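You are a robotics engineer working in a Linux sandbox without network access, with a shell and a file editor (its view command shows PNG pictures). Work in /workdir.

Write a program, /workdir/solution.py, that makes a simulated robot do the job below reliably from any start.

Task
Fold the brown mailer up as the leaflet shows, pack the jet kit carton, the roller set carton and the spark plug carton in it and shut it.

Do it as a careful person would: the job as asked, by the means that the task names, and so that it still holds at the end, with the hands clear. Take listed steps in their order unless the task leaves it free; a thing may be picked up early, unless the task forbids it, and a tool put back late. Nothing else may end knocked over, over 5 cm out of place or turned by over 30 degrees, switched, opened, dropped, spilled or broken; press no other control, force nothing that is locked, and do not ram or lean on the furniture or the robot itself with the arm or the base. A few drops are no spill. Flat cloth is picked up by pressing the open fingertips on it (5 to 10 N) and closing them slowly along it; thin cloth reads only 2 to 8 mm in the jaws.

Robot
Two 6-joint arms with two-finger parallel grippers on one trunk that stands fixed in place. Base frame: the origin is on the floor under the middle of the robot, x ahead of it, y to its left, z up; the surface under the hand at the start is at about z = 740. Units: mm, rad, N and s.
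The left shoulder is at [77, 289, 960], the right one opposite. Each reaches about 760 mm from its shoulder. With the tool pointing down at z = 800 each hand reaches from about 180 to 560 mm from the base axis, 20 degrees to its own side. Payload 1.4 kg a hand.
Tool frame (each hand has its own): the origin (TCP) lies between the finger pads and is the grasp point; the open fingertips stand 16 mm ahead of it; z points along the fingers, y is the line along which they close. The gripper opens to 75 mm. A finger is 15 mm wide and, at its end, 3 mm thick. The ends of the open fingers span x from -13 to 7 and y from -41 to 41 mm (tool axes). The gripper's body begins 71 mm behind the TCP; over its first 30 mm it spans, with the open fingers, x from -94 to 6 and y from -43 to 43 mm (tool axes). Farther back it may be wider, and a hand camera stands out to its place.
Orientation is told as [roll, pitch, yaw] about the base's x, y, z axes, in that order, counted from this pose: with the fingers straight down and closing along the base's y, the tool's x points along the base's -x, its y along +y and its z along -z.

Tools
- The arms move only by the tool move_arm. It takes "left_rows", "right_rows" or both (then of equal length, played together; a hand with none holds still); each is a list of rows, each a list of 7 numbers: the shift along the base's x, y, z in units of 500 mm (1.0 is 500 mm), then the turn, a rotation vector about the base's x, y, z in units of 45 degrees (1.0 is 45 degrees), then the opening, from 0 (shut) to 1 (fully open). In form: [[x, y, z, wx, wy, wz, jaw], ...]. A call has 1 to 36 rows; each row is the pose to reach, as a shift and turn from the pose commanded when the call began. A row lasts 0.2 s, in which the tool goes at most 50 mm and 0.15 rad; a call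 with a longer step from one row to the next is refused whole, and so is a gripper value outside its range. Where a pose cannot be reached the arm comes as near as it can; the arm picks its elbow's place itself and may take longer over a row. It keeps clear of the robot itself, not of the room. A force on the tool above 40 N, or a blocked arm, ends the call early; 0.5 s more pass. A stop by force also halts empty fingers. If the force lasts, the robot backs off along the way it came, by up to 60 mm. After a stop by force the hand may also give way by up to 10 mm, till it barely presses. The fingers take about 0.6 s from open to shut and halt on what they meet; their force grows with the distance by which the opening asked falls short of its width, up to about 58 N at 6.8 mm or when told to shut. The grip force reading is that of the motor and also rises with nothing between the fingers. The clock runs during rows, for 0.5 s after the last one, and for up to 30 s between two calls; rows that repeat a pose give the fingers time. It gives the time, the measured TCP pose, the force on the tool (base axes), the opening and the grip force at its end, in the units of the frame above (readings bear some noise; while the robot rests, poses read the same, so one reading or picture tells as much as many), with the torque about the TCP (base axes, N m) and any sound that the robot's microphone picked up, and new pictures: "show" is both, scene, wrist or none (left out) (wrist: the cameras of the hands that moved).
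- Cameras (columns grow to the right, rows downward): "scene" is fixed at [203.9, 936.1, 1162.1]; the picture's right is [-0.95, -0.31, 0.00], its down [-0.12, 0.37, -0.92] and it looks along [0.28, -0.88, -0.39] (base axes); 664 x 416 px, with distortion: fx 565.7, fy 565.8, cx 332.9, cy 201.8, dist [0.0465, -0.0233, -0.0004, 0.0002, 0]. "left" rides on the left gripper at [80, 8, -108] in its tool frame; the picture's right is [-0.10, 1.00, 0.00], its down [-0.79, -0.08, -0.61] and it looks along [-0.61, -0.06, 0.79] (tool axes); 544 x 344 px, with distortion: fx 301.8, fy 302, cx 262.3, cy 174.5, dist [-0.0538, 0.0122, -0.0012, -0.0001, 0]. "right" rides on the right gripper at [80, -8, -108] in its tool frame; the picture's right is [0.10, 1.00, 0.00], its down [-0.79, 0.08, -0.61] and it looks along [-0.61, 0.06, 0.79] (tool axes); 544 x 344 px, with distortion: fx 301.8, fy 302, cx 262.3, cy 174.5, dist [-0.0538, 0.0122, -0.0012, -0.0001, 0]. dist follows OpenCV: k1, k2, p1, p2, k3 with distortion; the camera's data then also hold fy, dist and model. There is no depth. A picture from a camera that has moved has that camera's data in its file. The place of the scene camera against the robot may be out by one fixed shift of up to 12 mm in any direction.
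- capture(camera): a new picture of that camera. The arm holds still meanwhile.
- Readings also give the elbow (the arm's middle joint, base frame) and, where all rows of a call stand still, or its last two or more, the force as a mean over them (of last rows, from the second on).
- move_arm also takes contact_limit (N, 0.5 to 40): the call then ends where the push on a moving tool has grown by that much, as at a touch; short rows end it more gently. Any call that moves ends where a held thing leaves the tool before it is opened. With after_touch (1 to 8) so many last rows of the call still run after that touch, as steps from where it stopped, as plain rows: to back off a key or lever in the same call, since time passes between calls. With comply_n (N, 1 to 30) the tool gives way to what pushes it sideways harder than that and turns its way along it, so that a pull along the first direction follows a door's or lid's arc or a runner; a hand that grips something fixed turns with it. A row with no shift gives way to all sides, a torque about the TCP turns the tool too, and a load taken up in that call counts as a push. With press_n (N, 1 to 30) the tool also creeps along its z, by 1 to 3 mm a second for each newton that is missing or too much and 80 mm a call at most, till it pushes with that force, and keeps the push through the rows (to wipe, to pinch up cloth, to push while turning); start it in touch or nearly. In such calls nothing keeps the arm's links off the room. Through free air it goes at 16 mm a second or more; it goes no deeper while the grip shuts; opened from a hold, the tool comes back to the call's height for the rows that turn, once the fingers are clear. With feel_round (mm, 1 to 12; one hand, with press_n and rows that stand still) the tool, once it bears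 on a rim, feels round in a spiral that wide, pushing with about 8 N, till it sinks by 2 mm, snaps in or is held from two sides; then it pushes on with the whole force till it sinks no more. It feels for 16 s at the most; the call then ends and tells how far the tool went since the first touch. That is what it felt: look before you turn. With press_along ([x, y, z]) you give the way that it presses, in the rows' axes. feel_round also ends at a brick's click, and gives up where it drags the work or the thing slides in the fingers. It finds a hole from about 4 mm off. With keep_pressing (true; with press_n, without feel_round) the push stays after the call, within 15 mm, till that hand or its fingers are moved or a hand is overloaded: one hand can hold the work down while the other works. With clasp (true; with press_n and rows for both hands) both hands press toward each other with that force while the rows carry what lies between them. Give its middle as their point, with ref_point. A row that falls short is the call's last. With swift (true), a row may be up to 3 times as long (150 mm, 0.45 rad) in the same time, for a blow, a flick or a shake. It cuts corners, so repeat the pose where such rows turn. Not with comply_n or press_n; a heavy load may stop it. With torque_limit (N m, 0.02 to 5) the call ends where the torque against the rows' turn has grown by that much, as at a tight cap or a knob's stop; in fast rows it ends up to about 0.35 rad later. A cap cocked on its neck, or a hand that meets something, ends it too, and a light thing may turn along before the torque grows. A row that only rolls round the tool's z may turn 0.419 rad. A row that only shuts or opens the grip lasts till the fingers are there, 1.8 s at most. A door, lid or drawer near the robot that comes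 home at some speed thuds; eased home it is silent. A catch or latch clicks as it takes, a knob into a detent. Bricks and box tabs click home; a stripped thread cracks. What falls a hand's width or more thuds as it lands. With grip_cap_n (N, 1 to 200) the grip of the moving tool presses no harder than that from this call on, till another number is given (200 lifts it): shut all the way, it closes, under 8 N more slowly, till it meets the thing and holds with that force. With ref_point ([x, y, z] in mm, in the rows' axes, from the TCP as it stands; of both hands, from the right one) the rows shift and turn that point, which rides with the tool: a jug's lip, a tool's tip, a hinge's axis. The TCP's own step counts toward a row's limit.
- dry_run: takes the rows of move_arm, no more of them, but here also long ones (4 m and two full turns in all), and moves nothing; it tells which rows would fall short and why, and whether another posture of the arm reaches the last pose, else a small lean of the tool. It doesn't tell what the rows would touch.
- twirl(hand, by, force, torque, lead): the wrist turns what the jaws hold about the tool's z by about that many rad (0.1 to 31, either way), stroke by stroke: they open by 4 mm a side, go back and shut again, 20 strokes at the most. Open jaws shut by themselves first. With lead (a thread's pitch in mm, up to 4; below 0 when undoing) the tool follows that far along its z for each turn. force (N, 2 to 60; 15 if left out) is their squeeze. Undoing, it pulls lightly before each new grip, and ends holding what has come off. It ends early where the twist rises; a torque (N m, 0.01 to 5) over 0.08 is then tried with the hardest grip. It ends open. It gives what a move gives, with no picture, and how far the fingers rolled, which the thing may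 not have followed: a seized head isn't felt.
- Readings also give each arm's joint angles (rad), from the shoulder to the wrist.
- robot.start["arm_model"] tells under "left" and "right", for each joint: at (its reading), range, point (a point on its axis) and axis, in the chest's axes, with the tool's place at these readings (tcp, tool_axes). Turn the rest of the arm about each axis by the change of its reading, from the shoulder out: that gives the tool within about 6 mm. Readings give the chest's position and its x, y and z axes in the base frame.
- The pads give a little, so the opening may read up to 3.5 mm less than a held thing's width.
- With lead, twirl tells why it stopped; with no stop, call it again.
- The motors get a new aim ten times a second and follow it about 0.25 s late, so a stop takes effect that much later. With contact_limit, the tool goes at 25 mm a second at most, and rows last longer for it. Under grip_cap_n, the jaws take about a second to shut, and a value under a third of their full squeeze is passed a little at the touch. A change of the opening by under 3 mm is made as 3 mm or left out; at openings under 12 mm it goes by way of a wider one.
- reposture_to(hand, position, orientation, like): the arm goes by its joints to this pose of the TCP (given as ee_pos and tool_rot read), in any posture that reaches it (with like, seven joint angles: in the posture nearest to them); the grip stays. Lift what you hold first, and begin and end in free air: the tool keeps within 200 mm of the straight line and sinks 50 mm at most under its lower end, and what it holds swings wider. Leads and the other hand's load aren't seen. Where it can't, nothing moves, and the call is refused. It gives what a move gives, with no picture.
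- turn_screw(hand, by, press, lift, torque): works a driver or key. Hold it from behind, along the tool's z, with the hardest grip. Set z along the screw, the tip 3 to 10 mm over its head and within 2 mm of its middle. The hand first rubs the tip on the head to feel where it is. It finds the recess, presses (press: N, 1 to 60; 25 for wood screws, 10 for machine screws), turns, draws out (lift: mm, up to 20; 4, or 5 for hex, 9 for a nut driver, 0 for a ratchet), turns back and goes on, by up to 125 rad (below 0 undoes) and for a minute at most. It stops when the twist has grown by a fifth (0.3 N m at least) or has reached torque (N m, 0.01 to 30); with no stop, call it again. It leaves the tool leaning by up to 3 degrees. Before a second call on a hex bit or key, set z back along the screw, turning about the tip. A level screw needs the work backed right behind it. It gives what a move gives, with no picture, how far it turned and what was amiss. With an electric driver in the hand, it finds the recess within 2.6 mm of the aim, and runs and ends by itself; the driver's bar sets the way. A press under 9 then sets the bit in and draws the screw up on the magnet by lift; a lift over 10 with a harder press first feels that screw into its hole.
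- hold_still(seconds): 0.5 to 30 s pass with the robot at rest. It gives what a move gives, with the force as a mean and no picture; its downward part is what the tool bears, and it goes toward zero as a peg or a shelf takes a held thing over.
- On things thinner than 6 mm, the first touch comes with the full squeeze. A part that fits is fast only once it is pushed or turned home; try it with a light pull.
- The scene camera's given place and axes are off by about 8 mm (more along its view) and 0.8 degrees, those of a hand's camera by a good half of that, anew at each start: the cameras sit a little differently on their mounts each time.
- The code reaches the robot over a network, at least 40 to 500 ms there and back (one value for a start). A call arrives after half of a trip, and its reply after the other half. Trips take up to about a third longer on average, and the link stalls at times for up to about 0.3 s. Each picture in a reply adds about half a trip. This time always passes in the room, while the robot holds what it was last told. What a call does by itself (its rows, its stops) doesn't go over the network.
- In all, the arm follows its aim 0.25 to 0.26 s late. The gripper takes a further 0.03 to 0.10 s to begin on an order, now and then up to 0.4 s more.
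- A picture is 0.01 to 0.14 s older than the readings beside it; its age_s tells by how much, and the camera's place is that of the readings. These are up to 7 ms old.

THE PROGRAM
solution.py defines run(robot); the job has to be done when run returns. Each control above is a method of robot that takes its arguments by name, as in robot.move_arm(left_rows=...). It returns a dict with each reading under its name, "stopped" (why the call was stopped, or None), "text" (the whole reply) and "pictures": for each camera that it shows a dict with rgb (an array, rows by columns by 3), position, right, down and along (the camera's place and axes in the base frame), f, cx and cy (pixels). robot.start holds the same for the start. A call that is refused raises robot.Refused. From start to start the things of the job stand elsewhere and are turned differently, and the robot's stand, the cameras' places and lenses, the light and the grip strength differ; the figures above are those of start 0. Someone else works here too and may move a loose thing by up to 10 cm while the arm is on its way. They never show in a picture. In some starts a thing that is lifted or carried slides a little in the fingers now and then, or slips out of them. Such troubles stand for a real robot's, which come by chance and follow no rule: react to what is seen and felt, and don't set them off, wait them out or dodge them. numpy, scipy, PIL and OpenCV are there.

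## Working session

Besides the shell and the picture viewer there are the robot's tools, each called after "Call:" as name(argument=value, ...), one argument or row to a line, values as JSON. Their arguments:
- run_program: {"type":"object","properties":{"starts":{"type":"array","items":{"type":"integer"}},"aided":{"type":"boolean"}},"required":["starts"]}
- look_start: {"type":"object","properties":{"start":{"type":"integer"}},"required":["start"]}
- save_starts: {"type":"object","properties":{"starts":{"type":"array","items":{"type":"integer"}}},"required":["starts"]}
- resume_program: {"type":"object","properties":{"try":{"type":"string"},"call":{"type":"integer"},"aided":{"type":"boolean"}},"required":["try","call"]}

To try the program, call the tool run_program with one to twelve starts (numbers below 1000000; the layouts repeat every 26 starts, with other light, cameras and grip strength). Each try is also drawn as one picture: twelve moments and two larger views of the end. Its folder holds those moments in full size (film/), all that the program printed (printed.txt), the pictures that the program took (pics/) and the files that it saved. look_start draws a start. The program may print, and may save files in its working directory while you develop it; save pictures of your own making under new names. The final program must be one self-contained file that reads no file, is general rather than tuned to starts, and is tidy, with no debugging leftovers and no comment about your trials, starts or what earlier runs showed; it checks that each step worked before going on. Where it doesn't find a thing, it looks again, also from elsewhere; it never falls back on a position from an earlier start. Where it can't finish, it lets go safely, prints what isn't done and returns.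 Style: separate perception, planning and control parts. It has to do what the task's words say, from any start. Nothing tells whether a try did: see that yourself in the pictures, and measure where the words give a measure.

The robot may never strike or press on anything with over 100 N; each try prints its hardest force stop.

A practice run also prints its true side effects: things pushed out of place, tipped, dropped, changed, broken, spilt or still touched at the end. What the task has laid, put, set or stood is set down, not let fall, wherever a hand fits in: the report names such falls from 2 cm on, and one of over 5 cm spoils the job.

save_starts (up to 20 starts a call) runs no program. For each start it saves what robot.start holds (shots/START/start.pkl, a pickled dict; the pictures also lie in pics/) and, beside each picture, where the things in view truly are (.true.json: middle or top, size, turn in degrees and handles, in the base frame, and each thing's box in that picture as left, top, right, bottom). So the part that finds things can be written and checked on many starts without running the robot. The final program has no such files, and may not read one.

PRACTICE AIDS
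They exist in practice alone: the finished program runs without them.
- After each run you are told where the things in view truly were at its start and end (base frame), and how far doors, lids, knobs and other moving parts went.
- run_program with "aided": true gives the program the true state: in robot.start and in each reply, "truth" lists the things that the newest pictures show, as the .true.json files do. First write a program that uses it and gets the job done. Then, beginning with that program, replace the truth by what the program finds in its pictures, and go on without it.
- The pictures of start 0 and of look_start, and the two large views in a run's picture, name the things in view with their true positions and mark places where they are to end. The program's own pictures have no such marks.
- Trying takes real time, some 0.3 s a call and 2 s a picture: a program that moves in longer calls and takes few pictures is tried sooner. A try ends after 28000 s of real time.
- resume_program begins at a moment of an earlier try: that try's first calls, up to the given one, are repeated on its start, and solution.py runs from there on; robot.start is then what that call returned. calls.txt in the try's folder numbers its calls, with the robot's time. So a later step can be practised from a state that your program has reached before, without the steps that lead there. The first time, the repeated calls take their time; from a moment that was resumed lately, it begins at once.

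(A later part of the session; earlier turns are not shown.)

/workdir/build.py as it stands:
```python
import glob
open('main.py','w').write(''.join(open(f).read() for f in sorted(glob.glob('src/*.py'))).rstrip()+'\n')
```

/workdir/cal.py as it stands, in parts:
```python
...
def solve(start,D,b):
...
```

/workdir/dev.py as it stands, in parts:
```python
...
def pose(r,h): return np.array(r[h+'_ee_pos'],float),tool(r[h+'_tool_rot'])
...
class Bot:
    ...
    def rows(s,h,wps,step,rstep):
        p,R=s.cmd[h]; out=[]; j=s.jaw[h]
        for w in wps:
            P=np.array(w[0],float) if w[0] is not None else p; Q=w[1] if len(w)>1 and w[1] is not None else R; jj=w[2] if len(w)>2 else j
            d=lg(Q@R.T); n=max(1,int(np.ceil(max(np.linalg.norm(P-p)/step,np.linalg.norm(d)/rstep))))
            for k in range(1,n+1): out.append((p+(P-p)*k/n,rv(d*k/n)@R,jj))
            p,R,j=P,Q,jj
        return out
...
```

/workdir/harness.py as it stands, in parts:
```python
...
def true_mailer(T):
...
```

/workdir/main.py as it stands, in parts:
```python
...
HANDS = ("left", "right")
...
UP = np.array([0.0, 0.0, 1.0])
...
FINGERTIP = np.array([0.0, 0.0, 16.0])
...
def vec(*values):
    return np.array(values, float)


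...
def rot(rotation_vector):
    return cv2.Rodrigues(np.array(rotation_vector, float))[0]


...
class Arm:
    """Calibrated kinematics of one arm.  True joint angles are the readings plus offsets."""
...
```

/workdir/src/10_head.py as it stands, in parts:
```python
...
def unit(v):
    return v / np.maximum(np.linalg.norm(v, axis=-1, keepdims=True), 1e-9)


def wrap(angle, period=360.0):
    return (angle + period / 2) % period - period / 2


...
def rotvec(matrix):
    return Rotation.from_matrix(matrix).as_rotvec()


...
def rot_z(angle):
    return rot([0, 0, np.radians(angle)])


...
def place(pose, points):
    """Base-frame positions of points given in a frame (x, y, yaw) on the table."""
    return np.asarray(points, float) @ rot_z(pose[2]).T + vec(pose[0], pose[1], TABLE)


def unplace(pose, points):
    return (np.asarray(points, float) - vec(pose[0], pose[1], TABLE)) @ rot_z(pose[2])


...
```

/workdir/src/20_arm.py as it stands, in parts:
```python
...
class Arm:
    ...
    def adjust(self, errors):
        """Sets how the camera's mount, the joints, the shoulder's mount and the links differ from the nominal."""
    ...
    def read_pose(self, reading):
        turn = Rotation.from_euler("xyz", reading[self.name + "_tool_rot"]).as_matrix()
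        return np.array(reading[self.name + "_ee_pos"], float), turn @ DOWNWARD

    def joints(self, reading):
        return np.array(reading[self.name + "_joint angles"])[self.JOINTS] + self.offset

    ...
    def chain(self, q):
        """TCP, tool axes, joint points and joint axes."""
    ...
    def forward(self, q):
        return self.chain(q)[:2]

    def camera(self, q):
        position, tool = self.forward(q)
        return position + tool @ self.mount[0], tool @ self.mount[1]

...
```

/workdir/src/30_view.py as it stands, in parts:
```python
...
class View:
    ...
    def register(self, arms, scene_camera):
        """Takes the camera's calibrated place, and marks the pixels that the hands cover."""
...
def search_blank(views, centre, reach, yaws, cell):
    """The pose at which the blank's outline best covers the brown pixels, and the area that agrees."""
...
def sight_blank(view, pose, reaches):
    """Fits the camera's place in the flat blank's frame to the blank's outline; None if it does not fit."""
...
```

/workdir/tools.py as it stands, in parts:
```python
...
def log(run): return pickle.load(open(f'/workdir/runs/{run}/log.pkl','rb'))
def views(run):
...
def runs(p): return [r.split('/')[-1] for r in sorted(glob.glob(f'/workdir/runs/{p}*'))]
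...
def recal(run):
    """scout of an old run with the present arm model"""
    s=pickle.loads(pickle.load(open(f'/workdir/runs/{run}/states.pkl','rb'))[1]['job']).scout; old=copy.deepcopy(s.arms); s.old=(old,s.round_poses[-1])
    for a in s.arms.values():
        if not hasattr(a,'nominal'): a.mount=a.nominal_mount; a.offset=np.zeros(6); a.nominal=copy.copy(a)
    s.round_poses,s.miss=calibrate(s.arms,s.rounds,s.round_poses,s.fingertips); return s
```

```bash
cd /workdir && python3 build.py && cat > t5.py <<'EOF'
from tools import *
run,hand=sys.argv[1],sys.argv[2]
s=recal(run); V=[v for v in views(run)]
arm=s.arms[hand]
print('offset',np.degrees(arm.offset),'mount',arm.mount[0]-arm.nominal.mount[0],'sag',np.degrees(arm.sag)*100)
tags=['find the mailer and the cartons','bring the blank within reach']
out=[]
for v in V:
    if v.camera!=hand or v.d['tag'] not in tags: continue
    T=v.d['truth']['brown mailer']; tp=vec(*T['centre'][:2],wrap(T['yaw']+90))
    v.register(s.arms,None)
    k=int(np.argmin([np.linalg.norm(p-tp) for p in s.round_poses])); pose=s.round_poses[k]
    g=search_blank([v],pose,70,pose[2]+np.arange(-15,16,3),6.0)[0]
    si=sight_blank(v,g,(18,12,8,5,3,2,2))
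    qr=arm.joints(v.reading)-arm.offset
    if not si: print(v.d['call'],np.degrees(qr).round(),'none'); continue
    eye,axes=place(tp,si.eye),rot_z(tp[2])@si.axes
    def res(d):
        e,a=arm.nominal.camera(qr+np.radians(d))
        return np.r_[si.weight@np.r_[unplace(tp,e)-si.eye,rotvec(rot_z(-tp[2])@a@si.axes.T)],d/30]
    d=least_squares(res,np.zeros(6)).x
    p,R=arm.nominal.forward(qr); h=unit((p-arm.points[0])*[1,1,0])
    print(v.d['call'],np.degrees(qr).round(),si.count,'pitch %.0f roll %.0f'%(np.degrees(np.arcsin(R[:,2]@h)),np.degrees(np.arcsin(R[:,2]@np.cross(UP,h)))),'d',d)
EOF
python3 t5.py 058_start91 left
```

```text
offset [-3.2 -0.1  0.6  7.8 -1.4  1. ] mount [-10.7  -2.6   7.3] sag 0.1976003102303934
2 [-0.  3. 96. 81. 90. -0.] 284 pitch 0 roll 0 d [ 0.3  9.3 -6.9  5.5 -1.1  2. ]
8 [ -5. -30. 133.  62.  72. -50.] 306 pitch 16 roll -16 d [ 4.5  9.5 -2.4 -0.7  0.1  6.7]
10 [ 36.   4. 133.  23.  94. -80.] 88 pitch 21 roll 1 d [-2.9  7.6 -4.5  5.2 -1.6 -0.9]
12 [ 21.  25.  84.  67.  77. -78.] 159 pitch 5 roll -13 d [-0.1  6.3 -6.7  8.5 -0.7  1.4]
14 [ 51.  37.  92.  53. 114. -21.] 134 pitch 4 roll 24 d [-4.2  7.  -7.7  7.5 -0.9 -2.9]
16 [  7.  30. 101.  56.  65.  56.] none
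18 [ 37.  49.  69.  69. 105.  66.] 126 pitch -6 roll 15 d [-3.4  7.1 -9.8 10.1 -0.6 -2. ]
20 [ 37.  -2. 131.  42. 110.  73.] 133 pitch 10 roll 20 d [-7.5  8.  -5.1  3.2 -1.7 -6. ]
22 [ 0.  3. 96. 81. 90.  0.] 285 pitch 0 roll 0 d [ 0.2  9.3 -7.   5.5 -1.1  1.9]
42 [ 25.  50.  31.  69.  98. -41.] 141 pitch 30 roll 5 d [  1.2   7.8 -11.6  12.8  -0.7   1.8]
45 [-14.  52.  30.  75.  76.  41.] none
49 [-19.  43.  45.  79.  90.  35.] none
74 [37. 10. 89. 66. 90. -4.] 273 pitch 15 roll -0 d [-3.1  8.5 -7.1  7.3 -1.2 -1.1]
84 [37. 10. 89. 66. 89. -4.] 267 pitch 15 roll -0 d [-3.1  8.6 -7.5  7.4 -1.1 -1.7]
96 [37. 10. 89. 66. 90. -4.] 265 pitch 16 roll 0 d [-3.1  8.6 -7.3  7.3 -1.2 -0.9]
102 [22. 47. 73. 75. 58. 46.] 182 pitch -3 roll -35 d [-1.4  7.4 -9.3 10.4 -0.6  0.2]
104 [ 61.  44.  59.  78. 120.  63.] 198 pitch 1 roll 30 d [-5.8  7.2 -8.9  7.9 -0.5 -4.2]
106 [ 43.  -8. 135.  12.  91.  68.] 250 pitch 40 roll 5 d [-6.8  9.  -5.1  4.7 -4.1 -4.1]
108 [  8.   1. 145.   5.  47.  39.] 238 pitch 38 roll -26 d [-1.  10.6 -8.4  5.8 -0.8  0.8]
110 [ 61.  41.  71.  72. 103. -30.] 79 pitch -2 roll 13 d [-4.3  5.5 -4.2  5.5 -1.2 -2. ]
112 [ 18.  33.  79.  76.  70. -69.] 211 pitch -7 roll -20 d [ 0.7  6.1 -7.3  8.9 -1.   2.4]
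114 [ 50.  62.  37.  75. 112. -80.] 96 pitch 10 roll 20 d [-0.   4.6 -4.5  8.9 -0.9  1.1]
116 [ 47.  -7. 134.  22.  98. -50.] 219 pitch 32 roll 3 d [-3.7  8.4 -4.2  4.4 -2.3 -1.6]
118 [ 4.  2. 94. 75. 91. -1.] 208 pitch 8 roll 1 d [-0.   8.8 -6.6  5.8 -1.   2. ]
```

```bash
cd /workdir && grep '^cal' runs/058_start*/detail.txt; python3 - <<'EOF'
from tools import *
V=views('058_start91')
for v in V[:3]+V[20:22]:
    T=v.d['truth']; print(v.d['call'],v.camera,{k:T['brown mailer'][k] for k in T['brown mailer'] if k not in('box',)}); 
print(T['front wall'],T['back wall'])
print({k:V[0].reading[k] for k in V[0].reading if 'chest' in k})
print(V[0].d['pic'].keys())
EOF
```

```text
runs/058_start100/detail.txt:cal [332.1 -10.8  18.3] [341.1 -10.9  19. ] miss 0.52 [18] {'left': 2, 'right': 2}
runs/058_start100/detail.txt:cal [370.5  98.5  13.1] [377.8  98.8  13.8] miss 0.64 [18, 19] {'left': 2, 'right': 2}
runs/058_start79/detail.txt:cal [379.8  14.2  21.4] [381.1  18.9  22.1] miss 0.55 [15] {'left': 2, 'right': 2}
runs/058_start79/detail.txt:cal [379.9   0.6   3.6] [381.5   3.8   4. ] miss 0.60 [15, 19] {'left': 2, 'right': 2}
runs/058_start82/detail.txt:cal [427.8 184.8 -10.4] [417.4 199.5  -7.9] miss 0.45 [15] {'left': 2, 'right': 2}
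runs/058_start82/detail.txt:cal [387.6  56.5   0.3] [383.1  71.1   3.1] miss 0.58 [15, 18] {'left': 2, 'right': 2}
runs/058_start91/detail.txt:cal [395.1 130.9 -29.9] [417.7 110.6 -33.2] miss 0.59 [15] {'left': 2, 'right': 2}
runs/058_start91/detail.txt:cal [387.6  22.1  -3.2] [403.5   3.2  -6.4] miss 0.69 [15, 16] {'left': 2, 'right': 2}
2 left {'name': 'brown mailer', 'centre': [418.0, 111.0, 741.0], 'size': [206.0, 123.0, 3.0], 'yaw': -123.0, 'tilt': 0, 'foot_top_z': [740.0, 743.0], 'call': 2}
3 right {'name': 'brown mailer', 'centre': [418.0, 111.0, 741.0], 'size': [206.0, 123.0, 3.0], 'yaw': -123.0, 'tilt': 0, 'foot_top_z': [740.0, 743.0], 'call': 3}
4 scene {'name': 'brown mailer', 'centre': [418.0, 111.0, 741.0], 'size': [206.0, 123.0, 3.0], 'yaw': -123.0, 'tilt': 0, 'foot_top_z': [740.0, 743.0], 'call': 4}
40 right {'name': 'brown mailer', 'centre': [418.0, 111.0, 741.0], 'size': [206.0, 123.0, 3.0], 'yaw': -123.0, 'tilt': 0, 'foot_top_z': [740.0, 743.0], 'call': 40}
42 left {'name': 'brown mailer', 'centre': [418.0, 111.0, 741.0], 'size': [206.0, 123.0, 3.0], 'yaw': -123.0, 'tilt': 0, 'foot_top_z': [740.0, 743.0], 'call': 42}
{'name': 'brown mailer front wall', 'centre': [336.0, 164.0, 741.0], 'moves': 'turns', 'axis': [0.55, 0.84, 0.0], 'pivot': [366.0, 144.0, 741.0], 'now': 0.0, 'shut_open': [90.0, 0.0], 'call': 40} {'name': 'brown mailer back wall', 'centre': [500.0, 57.0, 741.0], 'moves': 'turns', 'axis': [-0.55, -0.84, 0.0], 'pivot': [469.0, 77.0, 741.0], 'now': -0.0, 'shut_open': [90.0, 0.0], 'call': 42}
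{'chest position': [-0.0, 0.1, 959.9], 'chest axes': [[1.0, 0.0, 0.0], [0.0, 1.0, 0.0], [0.0, 0.0, 1.0]]}
dict_keys(['position', 'right', 'down', 'along', 'f', 'cx', 'cy', 'fy', 'dist', 'model', 'age_s', 'rgb'])
```

```bash
cd /workdir && cat > t6.py <<'EOF'
from tools import *
import harness
from multiprocessing import Pool
tags=['find the mailer and the cartons','bring the blank within reach']
def one(run):
    try: s=recal(run)
    except Exception as e: return run,None
    out={h:[] for h in HANDS}
    for v in views(run):
        if v.camera not in HANDS or v.d['tag'] not in tags: continue
        tp=harness.true_mailer(v.d['truth']).pose
        v.register(s.arms,None)
        k=int(np.argmin([np.linalg.norm(p-tp) for p in s.round_poses])); pose=s.round_poses[k]
        g=search_blank([v],pose,70,pose[2]+np.arange(-15,16,3),6.0)[0]
        si=sight_blank(v,g,(18,12,8,5,3,2,2))
        if si and v.d['truth']['brown mailer']['call']==v.d['call']:
            arm=s.arms[v.camera]
            out[v.camera].append(dict(q=arm.joints(v.reading)-arm.offset,tp=tp,eye=si.eye,axes=si.axes,w=si.weight,n=si.count,call=v.d['call']))
    return run,(s.arms,s.fingertips,out)
if __name__=='__main__':
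    R=[r for p in('056','057','058') for r in runs(p)]
    D={r:x for r,x in Pool(2).map(one,R) if x}
    pickle.dump(D,open('tmp/sight.pkl','wb')); print({r:[len(v) for v in x[2].values()] for r,x in D.items()})
EOF
nproc; free -g | head -2; time python3 t6.py
```

```text
2
               total        used        free      shared  buff/cache   available
Mem:               3           0           3           0           0           3
{'056_start52': [25, 25], '056_start53': [26, 27], '056_start59': [25, 25], '056_start67': [24, 25], '056_start73': [25, 23], '057_start54': [20, 22], '057_start60': [22, 22], '057_start64': [25, 23], '057_start71': [23, 22], '057_start78': [22, 22], '057_start85': [21, 21], '058_start100': [26, 21], '058_start79': [21, 23], '058_start82': [20, 22], '058_start91': [21, 24]}
real	0m46.247s
user	1m26.538s
sys	0m1.330s
```

```bash
cd /workdir && cat > t7.py <<'EOF'
from tools import *
D=pickle.load(open('tmp/sight.pkl','rb'))
TOL=np.repeat([8, 0.5, 3, 5, 40, 1.5, 0.006, 0.004], [3, 3, 3, 3, 3, 2, 1, 1])
def fit(arm,S,F,TOL=TOL):
    def res(x,raw=False):
        arm.adjust(x*TOL); rows=[x]+[np.cross(arm.mount[1]@ray,apex-arm.mount[0])/0.5 for apex,ray in F]; R=[]
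        for s in S:
            e,a=arm.camera(s['q']+arm.offset); d=np.r_[unplace(s['tp'],e)-s['eye'],rotvec(rot_z(-s['tp'][2])@a@s['axes'].T)]
            m=s['w']@d; rows.append(m/(1+m@m/12)**.25)
            p,T=arm.forward(s['q']+arm.offset); tip=p+T@FINGERTIP; loc=(tip-e)@a
            R.append(place(s['tp'],s['eye']+s['axes']@loc)-tip)
        return np.array(R) if raw else np.concatenate(rows)
    x=least_squares(res,np.zeros(len(TOL)),ftol=1e-4).x
    return x*TOL,res(x,True)
if __name__=='__main__':
  for r,(arms,F,S) in D.items():
    for h in HANDS:
        x,R=fit(arms[h],S[h],F[h]); n=np.linalg.norm(R,axis=1)
        print(r[9:],h[0],'cam',x[:3].round().astype(int),'off',x[6:12],'shift',x[12:15].round().astype(int),'lean',x[15:17],'%.1f %.1f'%(x[17]*100,x[18]*200),'res %.1f %.1f'%(np.median(n),np.percentile(n,90)))
EOF
python3 t7.py
```

```text
52 l cam [1 5 2] off [ 0.4  1.  -0.  -2.8  1.7 -1.2] shift [-10  -5   1] lean [-0.  -1.2] -0.4 0.6 res 0.8 1.7
52 r cam [ 3  2 -3] off [ 0.1  0.4  0.6 -7.3  0.3 -1.6] shift [-26   2   3] lean [-0.4 -0.9] 0.1 0.3 res 1.2 8.0
53 l cam [-1  2  1] off [ 0.3  0.9 -0.1  0.2  0.7  3.3] shift [ 1  0 -2] lean [ 0.2 -1.2] -0.3 0.7 res 0.9 2.3
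53 r cam [ 0 -3  0] off [-0.1  0.7  0.1  1.1 -0.7 -4. ] shift [ 7  3 -3] lean [-0. -1.] -0.6 0.7 res 1.2 2.0
59 l cam [-7  1  7] off [-0.4  0.4  0.4  0.6 -1.3  1.5] shift [ 5  1 -1] lean [ 0.  -0.8] -0.5 0.7 res 1.0 2.2
59 r cam [ 2  2 -2] off [ 0.4  0.8  0.1 -1.8  1.2  3.6] shift [-4  1  0] lean [-0.2 -1. ] -0.6 0.5 res 1.1 2.3
67 l cam [ 4 -1 -5] off [-0.4  0.9 -0.1  2.  -1.9 -1.9] shift [ 9  1 -3] lean [ 0.1 -1.2] -0.4 0.7 res 1.1 1.9
67 r cam [0 3 4] off [ 0.6  0.9 -0.2 -1.7  1.3 -4.5] shift [-6  4 -1] lean [-0.1 -1.3] -0.6 0.6 res 1.2 2.1
73 l cam [ 3  0 -6] off [ 0.2  0.9  0.3 -1.4  0.8 -0.5] shift [-3 -3  0] lean [ 0.1 -1.2] -0.5 0.6 res 1.1 1.8
73 r cam [ 3  1 -1] off [-0.3  1.3 -0.  -0.9 -1.   1.5] shift [-1 -1 -1] lean [-0.1 -1.4] -0.6 0.5 res 0.9 1.6
54 l cam [-4  5 -4] off [-0.4  0.2 -0.3 -3.  -0.3 -2.5] shift [-12  -5   0] lean [ 0.3 -0.5] -0.7 0.6 res 1.0 2.1
54 r cam [-1  1  8] off [ 0.9  1.2  0.5 -0.2  2.6  0.3] shift [4 4 0] lean [ 0.  -1.4] -0.7 0.6 res 1.2 2.3
60 l cam [ 4  6 -6] off [-0.   1.1  0.5  0.2 -0.3 -0.9] shift [ 5 -2 -1] lean [-0.1 -1.5] -0.4 0.8 res 1.2 1.9
60 r cam [ 7 -1 -8] off [ 0.1  0.4  0.3  2.7 -0.   0.9] shift [14  1 -2] lean [-0.2 -0.7] -0.4 0.7 res 1.1 1.5
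64 l cam [ 2 -2  4] off [ 0.7  1.  -0.3  0.2  2.3  2. ] shift [ 2 -2 -2] lean [-0.1 -1. ] -0.6 0.7 res 1.0 1.7
64 r cam [-2  4  1] off [ 0.3  0.9 -0.2 -1.2  0.6  0.8] shift [-3  1  0] lean [-0.3 -1. ] -0.5 0.6 res 1.3 2.0
71 l cam [ 5  1 -3] off [-0.5  0.5 -0.2  1.7 -1.8  0.6] shift [ 7  1 -3] lean [ 0.2 -0.8] -0.6 0.6 res 1.3 1.9
71 r cam [-1 -1  0] off [-0.2  0.3 -0.4  1.5  0.  -3.9] shift [ 7  6 -2] lean [-0.3 -0.2] -0.8 0.6 res 1.2 2.0
78 l cam [-4  1  1] off [ 0.4  1.2 -0.2 -2.8  1.7 -1.5] shift [-10  -5   0] lean [-0.1 -1.3] -0.6 0.8 res 1.2 2.0
78 r cam [11 -2 -2] off [ 0.1  0.5  0.5 -7.1  0.2 -1.9] shift [-25   3   4] lean [-0.5 -0.9] -0.3 0.4 res 1.1 7.6
85 l cam [-3  1 12] off [-0.4  0.4  0.5  0.5 -1.3  1.2] shift [6 1 0] lean [ 0.1 -0.8] -0.6 0.7 res 1.1 1.7
85 r cam [4 5 0] off [ 0.5  1.  -0.1 -1.6  1.3  3.8] shift [-4  1  0] lean [-0.1 -1.2] -0.7 0.6 res 1.3 2.4
100 l cam [ 3 -1 -6] off [ 0.4  0.5 -0.   1.3  1.2 -3.8] shift [ 6 -5 -3] lean [ 0. -1.] -0.3 0.6 res 1.2 1.9
100 r cam [ 2  2 -1] off [0.2 0.4 0.2 2.9 0.4 2.9] shift [15  1 -3] lean [-0.2 -0.8] -0.6 0.6 res 1.1 1.5
79 l cam [-2 -1 -1] off [ 0.2  0.7  0.3 -0.2  0.8  3.5] shift [ 1  0 -2] lean [ 0.1 -1.2] -0.2 0.6 res 1.3 1.8
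79 r cam [ 1 -1 -7] off [-0.   0.7  0.1  1.  -0.8 -4.4] shift [ 6  2 -3] lean [-0.1 -1.1] -0.5 0.6 res 1.2 1.6
82 l cam [-4  2  6] off [-0.3 -0.2  0.2 -3.8  0.1 -0.7] shift [-15  -2   2] lean [0.1 0.1] -0.3 0.4 res 1.0 1.8
82 r cam [ 0 -1  3] off [-1.1  1.  -0.4  3.7 -3.4 -0.7] shift [17  1 -3] lean [-0.5 -1. ] -1.1 0.6 res 1.4 2.9
91 l cam [-11  -3   7] off [-0.4 -0.1  0.1  8.3 -1.4  1.1] shift [37  0 -6] lean [ 0.5 -0.1] -1.3 0.6 res 2.1 11.8
91 r cam [-2  2 -3] off [-0.1  0.8  0.1 -0.7 -0.7  2.9] shift [ 0 -1  0] lean [-0.1 -0.9] -0.7 0.6 res 0.9 1.7
```

```bash
cd /workdir && cat > t8.py <<'EOF'
from t7 import *
for r,h in (('058_start91','left'),('056_start52','right')):
    arms,F,S=D[r]; arm=arms[h]; x,R=fit(arm,S[h],F[h]); seen=set()
    for s,e in sorted(zip(S[h],R),key=lambda t:t[0]['q'][2]):
        key=tuple((np.degrees(s['q'])/4).round())
        if key in seen: continue
        seen.add(key)
        def res(d):
            e,a=arm.camera(s['q']+arm.offset+np.radians(d))
            return np.r_[s['w']@np.r_[unplace(s['tp'],e)-s['eye'],rotvec(rot_z(-s['tp'][2])@a@s['axes'].T)],d/5]
        print(s['call'],np.degrees(s['q']).round().astype(int),s['n'],e,least_squares(res,np.zeros(6)).x)
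    print(np.degrees(arm.range).round())
EOF
python3 t8.py
```

```text
42 [ 25  50  31  69  98 -41] 141 [-28.3  -8.    0.4] [ 1.6 -6.5 11.3 -3.5 -0.5  0.2]
114 [ 50  62  37  75 112 -80] 96 [-22.3  -8.1   1.3] [ 2.8 -1.8  3.4 -0.1  0.2  2. ]
104 [ 61  44  59  78 120  63] 198 [ 1.8 -1.1 -2.6] [-0.2  0.8 -0.8  0.2  0.  -0.1]
18 [ 37  49  69  69 105  66] 126 [-9.5 -4.  -0.2] [ 1.1 -1.1  2.  -0.7 -0.6  0.5]
110 [ 61  41  71  72 103 -30] 79 [ 3.  -1.7 -1.7] [-0.3  0.5 -0.3 -0.5 -0.1 -0.2]
102 [22 47 73 75 58 46] 182 [-11.2  -2.7   2.2] [ 0.9 -1.9  3.  -1.1 -0.4  0.1]
112 [ 18  33  79  76  70 -69] 211 [-6.6 -2.3 -0.5] [ 0.7 -1.2  2.  -0.8 -0.   0.2]
12 [ 21  25  84  67  77 -78] 159 [-2.4 -0.3  0.8] [ 0.2 -0.7  0.8 -0.3  0.1 -0.1]
84 [37 10 89 66 89 -4] 267 [1.1 0.2 1.1] [-0.1  0.2 -0.5  0.3  0.2  0.1]
96 [37 10 89 66 90 -4] 265 [1.1 0.2 0.6] [-0.1  0.3 -0.4  0.3  0.1  0.1]
14 [ 51  37  92  53 114 -21] 134 [2.  0.3 0.4] [-0.3 -0.  -0.2 -0.1 -0.2 -0.6]
118 [ 4  2 94 75 91 -1] 208 [0.6 0.5 1.6] [-0.1  0.2 -0.5  0.4 -0.  -0.1]
2 [ 0  3 96 81 90  0] 284 [2.3 0.3 0.7] [-0.1  0.5 -0.7  0.2 -0.1 -0.2]
20 [ 37  -2 131  42 110  73] 133 [ 0.  0. -1.] [-0.4  0.2  0.1 -0.2 -0.5 -0.2]
10 [ 36   4 133  23  94 -80] 88 [ 0.8  1.8 -0.7] [-0.5 -0.1  0.3 -0.3 -0.2 -0.2]
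8 [ -5 -30 133  62  72 -50] 306 [ 0.5  0.9 -0.7] [-0.1  0.   0.1 -0.3  0.2  0.2]
116 [ 47  -7 134  22  98 -50] 219 [-0.3  0.7 -0.3] [-0.1 -0.1  0.1  0.1 -0.1 -0.1]
106 [ 43  -8 135  12  91  68] 250 [ 0.2  0.5 -1.4] [-0.1 -0.1  0.5 -0.6  0.   0. ]
108 [  8   1 145   5  47  39] 238 [ 0.5 -0.  -0.9] [-0.1 -0.1  0.5 -1.1 -0.1  0.2]
[[-148.  173.]
 [ -88.  118.]
 [   2.  175.]
 [ -88.   88.]
 [   2.  178.]
 [-118.  118.]]
41 [ 8 46 41 83 90 49] 113 [11.7 -3.6 -9.1] [-1.1  2.6 -1.5 -0.9 -0.6 -1. ]
131 [14 52 59 78 67 80] 167 [ 6.6 -1.1 -4.8] [-0.3  2.4 -3.4  1.3  0.  -0.5]
24 [ 12  53  63  77  67 -21] 177 [ 7.8 -2.8 -5.1] [-0.5  2.8 -4.   1.7  0.1 -0.5]
34 [ 1 57 67 71 55 69] 126 [ 6.1  0.  -4.5] [ 0.   2.3 -3.4  1.4  0.1 -0.3]
54 [39 20 81 79 89  5] 293 [-0.8 -0.7  0.1] [-0.  -0.3  0.4 -0.1 -0.  -0. ]
123 [ 44  42  85  50 119  -9] 112 [-2.  -0.6  1.8] [ 0.2 -0.3  0.1  0.5  0.1 -0. ]
117 [14 37 88 59 63  2] 200 [-0.4 -0.7  0.1] [-0.  -0.2  0.3 -0.2  0.2  0.1]
127 [ 17  36  88  64  66 -64] 232 [-0.   1.7  0.7] [ 0.2 -0.1  0.1 -0.1 -0.  -0. ]
119 [ 56  25  90  72 102  31] 237 [ 0.6 -0.   0.3] [-0.1 -0.  -0.  -0.1 -0.  -0.2]
38 [ 0  3 96 81 90  0] 317 [-0.8  2.3 -0.4] [ 0.4 -0.3  0.4 -0.2 -0.1  0.1]
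3 [ 0  3 96 81 90  0] 302 [-0.8  2.2 -0.3] [ 0.4 -0.3  0.4 -0.2 -0.1  0.2]
26 [ 55  33  96  58 115 -57] 127 [ 0.4 -0.8 -0.1] [-0.1  0.   0.   0.   0.1 -0. ]
32 [ 12  23  97  48  81 -91] 282 [-0.3  0.3  0.7] [ 0.1 -0.2  0.2 -0.2  0.1  0.2]
133 [-1  0 99 85 89  2] 189 [-1.1  2.4 -0.5] [ 0.4 -0.3  0.4 -0.2 -0.1  0.2]
129 [ 15   0 122  47  57  67] 258 [-0.  -0.2  0.1] [-0.1 -0.2  0.3 -0.3 -0.   0.2]
121 [ 55 -12 125  59 114   4] 269 [-0.3  1.4  0. ] [ 0.2  0.1 -0.1 -0.1 -0.1  0.1]
28 [ 31   3 128  23 104 -14] 275 [ 0.7 -0.4  0.9] [-0.2  0.  -0.2  0.2 -0.2 -0.2]
36 [ 27   7 130  23  86  80] 260 [-0.4 -0.8  0.3] [-0.1 -0.2  0.1  0.1  0.  -0.1]
125 [ 52  11 131  18 103 -58] 198 [ 1.7 -0.8  1.8] [-0.2 -0.  -0.5  0.7  0.1 -0.2]
30 [ 25 -36 138  45  85 -88] 244 [0.4 0.6 0.9] [-0.3  0.  -0.1 -0.1 -0.5  0.3]
[[-148.  173.]
 [ -88.  118.]
 [   2.  175.]
 [ -88.   88.]
 [   2.  178.]
 [-118.  118.]]
```

```bash
cd /workdir && cat > t8.py <<'EOF'
from t7 import *
for r,h in (('058_start91','left'),('056_start52','right')):
    arms,F,S=D[r]; arm=arms[h]; x,R=fit(arm,S[h],F[h]); V={v.d['call']:v for v in views(r)}
    print(arm.nominal.points[:3].ravel())
    for s,e in sorted(zip(S[h],R),key=lambda t:t[0]['q'][2])[:9]:
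        rd=V[s['call']].reading; p,T=arm.read_pose(rd); p2,T2,pts,_=arm.nominal.chain(s['q'])
        print(s['call'],np.degrees(s['q']).round().astype(int),e,'read-FK',p-p2,np.degrees(rotvec(T@T2.T)),'elbow',rd[h+'_elbow']-pts[2])
EOF
python3 t8.py
```

```text
[  60.   300.1  919.    78.9  293.7  959.9  152.9  268.8 1212.1]
42 [ 25  50  31  69  98 -41] [-28.3  -8.    0.4] read-FK [-0.2 -0.3  0.2] [ 0.1  0.  -0.1] elbow [ 0.1 -0.3 -0.2]
114 [ 50  62  37  75 112 -80] [-22.3  -8.1   1.3] read-FK [0.7 0.4 0.7] [-0.1 -0.1 -0. ] elbow [-0.2  0.5 -0.3]
104 [ 61  44  59  78 120  63] [ 1.8 -1.1 -2.6] read-FK [ 0.2 -0.2  0. ] [ 0. -0.  0.] elbow [0.4 0.1 0.4]
18 [ 37  49  69  69 105  66] [-9.5 -4.  -0.2] read-FK [-0.2 -0.4  0.4] [ 0.   0.  -0.1] elbow [-0.6  0.1  0.2]
110 [ 61  41  71  72 103 -30] [ 3.  -1.7 -1.7] read-FK [-0.1 -0.4  0.2] [ 0.  -0.1  0. ] elbow [ 0.  -0.5  0.7]
102 [22 47 73 75 58 46] [-11.2  -2.7   2.2] read-FK [ 0.1 -0.1  0.5] [-0.  -0.1  0.1] elbow [-0.4  0.3  0.7]
112 [ 18  33  79  76  70 -69] [-6.6 -2.3 -0.5] read-FK [-0.  -0.3 -0.1] [ 0.  -0.   0.1] elbow [-0.4  0.1 -0.3]
12 [ 21  25  84  67  77 -78] [-2.4 -0.3  0.8] read-FK [ 0.4 -0.1  0. ] [ 0.  -0.1  0.1] elbow [ 0.1  0.1 -0.3]
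84 [37 10 89 66 89 -4] [1.1 0.2 1.1] read-FK [ 0.2 -0.4  0.8] [-0.  -0.2 -0.1] elbow [-0.2 -0.1  0.4]
[  60.  -300.   919.    78.  -291.3  959.9  106.5 -277.5 1222. ]
41 [ 8 46 41 83 90 49] [11.7 -3.6 -9.1] read-FK [0.1 0.3 0.2] [-0.  0. -0.] elbow [ 0.2 -0.2 -0.2]
131 [14 52 59 78 67 80] [ 6.6 -1.1 -4.8] read-FK [0.1 0.3 0.4] [-0.  -0.1  0. ] elbow [ 0.4 -0.6  0.2]
24 [ 12  53  63  77  67 -21] [ 7.8 -2.8 -5.1] read-FK [-0.2 -0.4  0. ] [0. 0. 0.] elbow [-0.1  0.1 -0.6]
34 [ 1 57 67 71 55 69] [ 6.1  0.  -4.5] read-FK [-0.   0.3  0.3] [ 0.  -0.1  0.1] elbow [ 0.1  0.3 -0.2]
54 [39 20 81 79 89  5] [-0.8 -0.7  0.1] read-FK [-0.3  0.   0.1] [-0.  -0.   0.2] elbow [0.3 0.1 0.4]
70 [39 19 81 79 89  6] [-0.6 -0.1 -0. ] read-FK [-0.  -0.  -0.1] [0.1 0.  0. ] elbow [-0.3 -0.4 -0.1]
62 [38 20 81 78 89  5] [-0.9  0.   0.1] read-FK [0.1 0.4 0.3] [0.1 0.  0. ] elbow [-0.1 -0.4  0.3]
78 [39 19 82 78 89  5] [-0.7 -0.3 -0.3] read-FK [ 0.1  0.  -0.1] [-0.1 -0.1  0.1] elbow [ 0.2  0.  -0.1]
86 [39 19 82 78 89  5] [-1.  -0.4 -0.3] read-FK [-0.4  0.2 -0. ] [-0.   0.1  0. ] elbow [ 0.4 -0.1 -0.2]
```

```bash
cd /workdir && cat > t9.py <<'EOF'
from tools import *
from multiprocessing import Pool
D=pickle.load(open('tmp/sight.pkl','rb'))
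def geom(n,q):
    p,T,pts,ax=n.chain(q)
    J=np.vstack([np.cross(ax,p-pts).T/1000,ax.T])
    masses=[((pts[1]+pts[2])/2,1.2,1),((pts[2]+pts[3])/2,0.9,2),((pts[3]+pts[4])/2,0.45,3),(pts[5]*0+p+T@vec(-44,0,-170),0.35,4),(p+T@vec(-35,0,-100),0.65,5)]
    tau=np.array([sum(np.cross(c-pts[j],-9.81*m*UP)@ax[j] for c,m,k in masses if k>=j) for j in range(6)])/1000
    return J,tau
def true_q(n,q,x,H,g=None):
    J,tau=g or geom(n,q)
    d=J.T@np.linalg.solve(J@J.T+H['lam']**2*np.eye(6),np.r_[x[12:15]/1000,0,0,0])
    size=np.abs(d).max() if H['norm']=='max' else np.linalg.norm(d)
    d=np.clip(d,-H['cap'],H['cap']) if H['norm']=='clip' else d*min(1,H['cap']/max(size,1e-9))
    return q+np.radians(x[6:12])+d+np.r_[0,x[15:20]]*tau
TOL=np.r_[np.repeat([8,0.5,1.5,5,30],3),0.004,0.004,.03,.03,.03]
def fit(a):
    r,h,H=a; arms,F,S=D[r]; n=arms[h].nominal; F=F[h]; S=S[h]
    S=list({tuple((np.degrees(s['q'])/5).round()):s for s in S}.values()); G=[geom(n,s['q']) for s in S]
    def res(x,raw=False):
        rows=[x]; x=x*TOL; mount=(n.mount[0]+x[:3],rot(np.radians(x[3:6]))@n.mount[1])
        rows+=[np.cross(mount[1]@ray,apex-mount[0])/0.5 for apex,ray in F]; R=[]
        for s,g in zip(S,G):
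            p,T=n.forward(true_q(n,s['q'],x,H,g)); e,a=p+T@mount[0],T@mount[1]
            d=np.r_[unplace(s['tp'],e)-s['eye'],rotvec(rot_z(-s['tp'][2])@a@s['axes'].T)]
            m=s['w']@d; rows.append(m/(1+m@m/12)**.25)
            tip=p+T@FINGERTIP; R.append(place(s['tp'],s['eye']+s['axes']@((tip-e)@a))-tip)
        return np.array(R) if raw else np.concatenate(rows)
    f=least_squares(res,np.zeros(len(TOL)),ftol=1e-4)
    return f.x*TOL,np.linalg.norm(res(f.x,True),axis=1),f.cost
if __name__=='__main__':
    C=[('058_start91','left'),('056_start52','right'),('057_start78','right'),('058_start82','right')]
    with Pool(2) as P:
      for H in [dict(lam=l,cap=c,norm=nm) for l,c,nm in((0,9,'max'),(.02,9,'max'),(.05,9,'max'),(0,.15,'max'),(0,.12,'max'),(0,.1,'max'),(0,.2,'l2'),(0,.15,'l2'),(0,.15,'clip'),(.03,.15,'max'))]:
        print(H,*['| %.0f %.1f %.1f'%(c,np.median(n),np.percentile(n,90)) for x,n,c in P.map(fit,[(r,h,H) for r,h in C])])
EOF
time python3 t9.py
```

```text
{'lam': 0, 'cap': 9, 'norm': 'max'} | 162 2.8 14.1 | 127 2.7 9.2 | 123 2.6 9.1 | 79 2.4 4.2
{'lam': 0.02, 'cap': 9, 'norm': 'max'} | 162 2.7 14.1 | 120 2.8 8.6 | 117 2.6 8.4 | 76 2.4 4.3
{'lam': 0.05, 'cap': 9, 'norm': 'max'} | 159 3.1 14.2 | 101 3.0 6.0 | 104 2.6 5.5 | 79 2.3 4.3
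{'lam': 0, 'cap': 0.15, 'norm': 'max'} | 79 2.2 4.6 | 63 2.4 3.2 | 71 2.0 3.7 | 76 2.4 3.9
{'lam': 0, 'cap': 0.12, 'norm': 'max'} | 96 3.2 6.1 | 64 1.8 3.3 | 72 2.1 3.1 | 80 2.5 4.5
{'lam': 0, 'cap': 0.1, 'norm': 'max'} | 118 4.1 7.2 | 77 2.1 4.0 | 84 2.3 3.5 | 85 2.5 5.3
{'lam': 0, 'cap': 0.2, 'norm': 'l2'} | 81 2.1 4.7 | 66 2.5 3.5 | 73 1.9 3.9 | 75 2.4 3.9
{'lam': 0, 'cap': 0.15, 'norm': 'l2'} | 109 3.9 5.8 | 76 2.3 3.9 | 81 2.4 3.8 | 80 2.5 4.5
{'lam': 0, 'cap': 0.15, 'norm': 'clip'} | 223 7.2 11.7 | 140 4.0 6.5 | 152 3.3 8.1 | 89 2.3 4.8
{'lam': 0.03, 'cap': 0.15, 'norm': 'max'} | 91 2.3 5.9 | 65 2.3 3.4 | 75 2.1 4.0 | 75 2.4 4.0
real	0m14.991s
user	0m27.788s
sys	0m0.102s
```

```bash
cd /workdir && cat > t10.py <<'EOF'
from t9 import *
TERMS=dict(cam=[8]*3,camr=[.5]*3,off=[1.5]*3+[5]*3,shift=[30]*3,comp=[.004,.004,.03,.03,.03],A=[.02]*9,tilt=[1.5]*3,sag=[1.],tool=[5]*3,lean=[1.5]*2,stretch=[.006],drop=[20],focal=[.01])
def model(n,q,g,P,cap):
    J,tau=g; p,T=n.forward(q)
    d=np.linalg.solve(J,np.r_[P['shift']/1000,0,0,0]); d=d*min(1,cap/max(np.abs(d).max(),1e-9))
    p,T,pts,_=n.chain(q+np.radians(P['off'])+d+np.r_[0,P['comp']]*tau)
    hand=p-pts[4]; dr=rot(np.radians(P['sag'][0])/200*vec(-hand[1],hand[0],0)); L=rot(np.radians([*P['lean'],0]))
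    p=pts[0]+L@((1+P['stretch'][0])*(pts[4]-pts[0])+dr@hand); T=L@dr@T
    p=p+P['A'].reshape(3,3)@(p-vec(380,0,850))+T@P['tool']-UP*P['drop'][0]*((np.linalg.norm((p-pts[0])[:2])/500)**2-.6)
    return p,rot(np.radians(P['tilt']))@T
def fit(a):
    r,h,names,cap=a; arms,F,S=D[r]; n=arms[h].nominal; F=F[h]; S=S[h]; names=['cam','camr','off','shift']+names.split()
    S=list({tuple((np.degrees(s['q'])/5).round()):s for s in S}.values()); G=[geom(n,s['q']) for s in S]
    TOL=np.concatenate([TERMS[k] for k in names]); cuts=np.cumsum([len(TERMS[k]) for k in names])[:-1]
    def par(x): return {**{k:np.zeros(len(v)) for k,v in TERMS.items()},**dict(zip(names,np.split(x*TOL,cuts)))}
    def res(x,raw=False):
        rows=[x]; P=par(x); mount=(n.mount[0]+P['cam'],rot(np.radians(P['camr']))@n.mount[1])
        rows+=[np.cross(mount[1]@ray,apex-mount[0])/0.5 for apex,ray in F]; R=[]
        for s,g in zip(S,G):
            p,T=model(n,s['q'],g,P,cap); e,a=p+T@mount[0],T@mount[1]
            d=np.r_[unplace(s['tp'],e)-s['eye'],rotvec(rot_z(-s['tp'][2])@a@s['axes'].T)]
            m=s['w']@d; rows.append(m/(1+m@m/12)**.25)
            tip=p+T@FINGERTIP; R.append(place(s['tp'],s['eye']+s['axes']@((tip-e)@a))-tip)
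        return np.array(R) if raw else np.concatenate(rows)
    f=least_squares(res,np.zeros(len(TOL)),ftol=1e-3)
    return par(f.x),np.linalg.norm(res(f.x,True),axis=1),f.cost
if __name__=='__main__':
    C=[(r,h) for r in ('056_start53','056_start59','056_start67','057_start60','058_start100','058_start82') for h in HANDS]
    np.set_printoptions(precision=3)
    with Pool(2) as P:
      for names in sys.argv[1:]:
        R=P.map(fit,[(r,h,names,.14) for r,h in C])
        print(names,'cost %.0f res %.2f %.2f'%(np.mean([c for _,_,c in R]),*np.percentile(np.concatenate([n for _,n,_ in R]),(50,90))))
        for k in ['off']+names.split(): print('   ',k,np.mean([x[k] for x,_,_ in R],0),np.std([x[k] for x,_,_ in R],0))
EOF
time python3 t10.py 'lean stretch sag' 'A' 'A tool tilt sag' 'comp tool' 
```

```text
lean stretch sag cost 25 res 1.15 2.19
    off [-0.066  0.707  0.171  0.511 -0.203 -0.409] [0.495 0.271 0.233 2.006 1.363 2.749]
    lean [-0.101 -0.997] [0.2   0.345]
    stretch [-0.004] [0.002]
    sag [0.661] [0.125]
A cost 36 res 1.15 2.15
    off [-0.375 -0.158  0.605  0.116  0.251 -0.64 ] [0.488 0.258 0.366 2.185 1.302 2.773]
    A [-0.009  0.    -0.014  0.003 -0.012  0.002  0.003 -0.002 -0.001] [0.003 0.011 0.004 0.007 0.004 0.005 0.005 0.015 0.005]
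A tool tilt sag cost 20 res 0.97 1.82
    off [-0.198  0.305  0.504  0.358 -0.171 -0.44 ] [0.614 0.25  0.275 2.092 1.373 2.81 ]
    A [-0.009  0.    -0.018  0.002 -0.008  0.003  0.008 -0.002 -0.003] [0.003 0.008 0.005 0.006 0.004 0.006 0.005 0.009 0.004]
    tool [ 0.577 -0.053 -1.02 ] [0.302 0.279 0.848]
    tilt [-0.114 -0.832  0.026] [0.244 0.273 0.361]
    sag [0.529] [0.085]
comp tool cost 45 res 1.55 3.17
    off [-0.269 -0.73   0.235  0.303  0.218 -0.737] [0.485 0.383 0.541 2.015 1.301 2.804]
    comp [ 0.001  0.001  0.013  0.007 -0.003] [0.    0.002 0.002 0.011 0.009]
    tool [ 0.359 -0.059  0.045] [0.315 0.55  0.748]
real	0m24.175s
user	0m46.497s
sys	0m0.106s
```

```bash
cd /workdir && python3 - <<'EOF'
from tools import *
for r,h in (('058_start91','left'),('056_start52','right'),('057_start78','right')):
    L=log(r); arm=L['arms'][h]; Q=np.degrees([np.array(m['r'][h+'_joint angles'])[Arm.JOINTS] for m in L['moves']])
    print(r,Q.min(0).round(),Q.max(0).round(),np.sort(Q[:,3])[-12:])
EOF
grep -h 'reach' runs/058_start91/detail.txt runs/056_start52/detail.txt runs/057_start78/detail.txt | cut -c1-190 | awk 'NR%3==1' | head -14
```

```text
058_start91 [-21. -30.  29. -85.  44. -93.] [ 61.  73. 158.  83. 122.  93.] [80.8 80.8 81.2 81.2 82.1 82.2 83.1 83.1 83.1 83.1 83.1 83.1]
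056_start52 [  -4.  -36.   21.   12.   55. -115.] [ 64.  79. 138.  87. 119. 106.] [85.  85.  85.  85.  85.2 85.4 85.8 85.8 86.8 86.8 87.  87.1]
057_start78 [-10. -38.  40. -12.  50. -91.] [ 56.  66. 144.  85. 120. 113.] [82.7 84.9 84.9 84.9 84.9 84.9 84.9 84.9 84.9 84.9 84.9 85.1]
# 1 bring the blank within reach call 50 t None
 > 821 crease_wing:1782 left hand out of reach, : row 2 (row 2: joint 4 at its end (1 is at the shoulder); short by 24.0 mm and 0.035 rad)
 > 824 crease_wing:1782 left hand out of reach, : row 1 (row 1: joint 4 at its end (1 is at the shoulder); short by 11.0 mm and 0.035 rad)
 > 827 crease_wing:1784 left hand out of reach, : row 1 (row 1: joint 4 at its end (1 is at the shoulder); short by 3.0 mm and 0.07 rad)
 > 830 crease_wing:1784 left hand out of reach, : row 1 (row 1: joint 4 at its end (1 is at the shoulder); short by 3.0 mm and 0.052 rad)
 > 852 crease_wing:1782 left hand out of reach, : row 1 (row 1: joint 4 at its end (1 is at the shoulder); short by 24.0 mm and 0.017 rad)
 > 855 crease_wing:1782 left hand out of reach, : row 1 (row 1: joint 4 at its end (1 is at the shoulder); short by 9.0 mm and 0.052 rad)
 > 858 crease_wing:1782 left hand out of reach, : row 1 (row 1: joint 4 at its end (1 is at the shoulder); short by 9.0 mm and 0.035 rad)
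 > 861 crease_wing:1784 left hand out of reach, : row 1 (row 1: joint 4 at its end (1 is at the shoulder); short by 4.0 mm and 0.07 rad)
# 1 bring the blank within reach call 47 t None
```

```bash
cd /workdir && cat > t11.py <<'EOF'
import t10
from t10 import *
def model(n,q,g,P,opt):
    mode,cap=opt; J,tau=g; off=np.radians(P['off']); s=np.r_[P['shift']/1000,0,0,0]
    def jac(q):
        p,T,pts,ax=n.chain(q); return np.vstack([np.cross(ax,p-pts).T/1000,ax.T])
    cp=lambda d:d*min(1,cap/max(np.abs(d).max(),1e-9))
    d=cp(np.linalg.solve(J,s))
    if mode:
        for _ in range(2): d=cp(np.linalg.solve(jac(q+mode*d),s))
    p,T,pts,_=n.chain(q+off+d)
    hand=p-pts[4]; dr=rot(np.radians(P['sag'][0])/200*vec(-hand[1],hand[0],0)); L=rot(np.radians([*P['lean'],0]))
    return pts[0]+L@((1+P['stretch'][0])*(pts[4]-pts[0])+dr@hand),L@dr@T
t10.model=model
if __name__=='__main__':
    C=[('058_start91','left'),('056_start52','right'),('057_start78','right')]
    with Pool(2) as P:
      for opt in product((0,.5,1),(.12,.135,.15)):
        print(opt,*['| %.0f %.1f %.1f'%(c,np.median(n),np.percentile(n,90)) for x,n,c in P.map(fit,[(r,h,'lean stretch sag',opt) for r,h in C])])
EOF
time python3 t11.py
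```

```text
(0, 0.12) | 89 3.5 5.6 | 36 1.5 2.1 | 40 1.2 2.5
(0, 0.135) | 75 2.9 4.1 | 37 1.3 2.6 | 43 1.1 2.8
(0, 0.15) | 68 2.2 3.9 | 42 1.7 3.3 | 49 1.3 3.2
(0.5, 0.12) | 96 3.7 5.4 | 39 1.5 2.8 | 45 1.2 3.0
(0.5, 0.135) | 81 3.3 4.4 | 42 1.3 3.2 | 50 1.4 3.7
(0.5, 0.15) | 72 2.7 4.0 | 48 1.6 3.9 | 57 1.6 4.3
(1, 0.12) | 105 4.2 6.0 | 46 1.5 3.6 | 55 1.6 3.8
(1, 0.135) | 91 3.8 4.9 | 52 1.6 4.0 | 62 1.8 4.7
(1, 0.15) | 83 3.5 4.2 | 60 2.1 4.8 | 71 2.0 5.2
real	0m18.698s
user	0m28.331s
sys	0m0.047s
```

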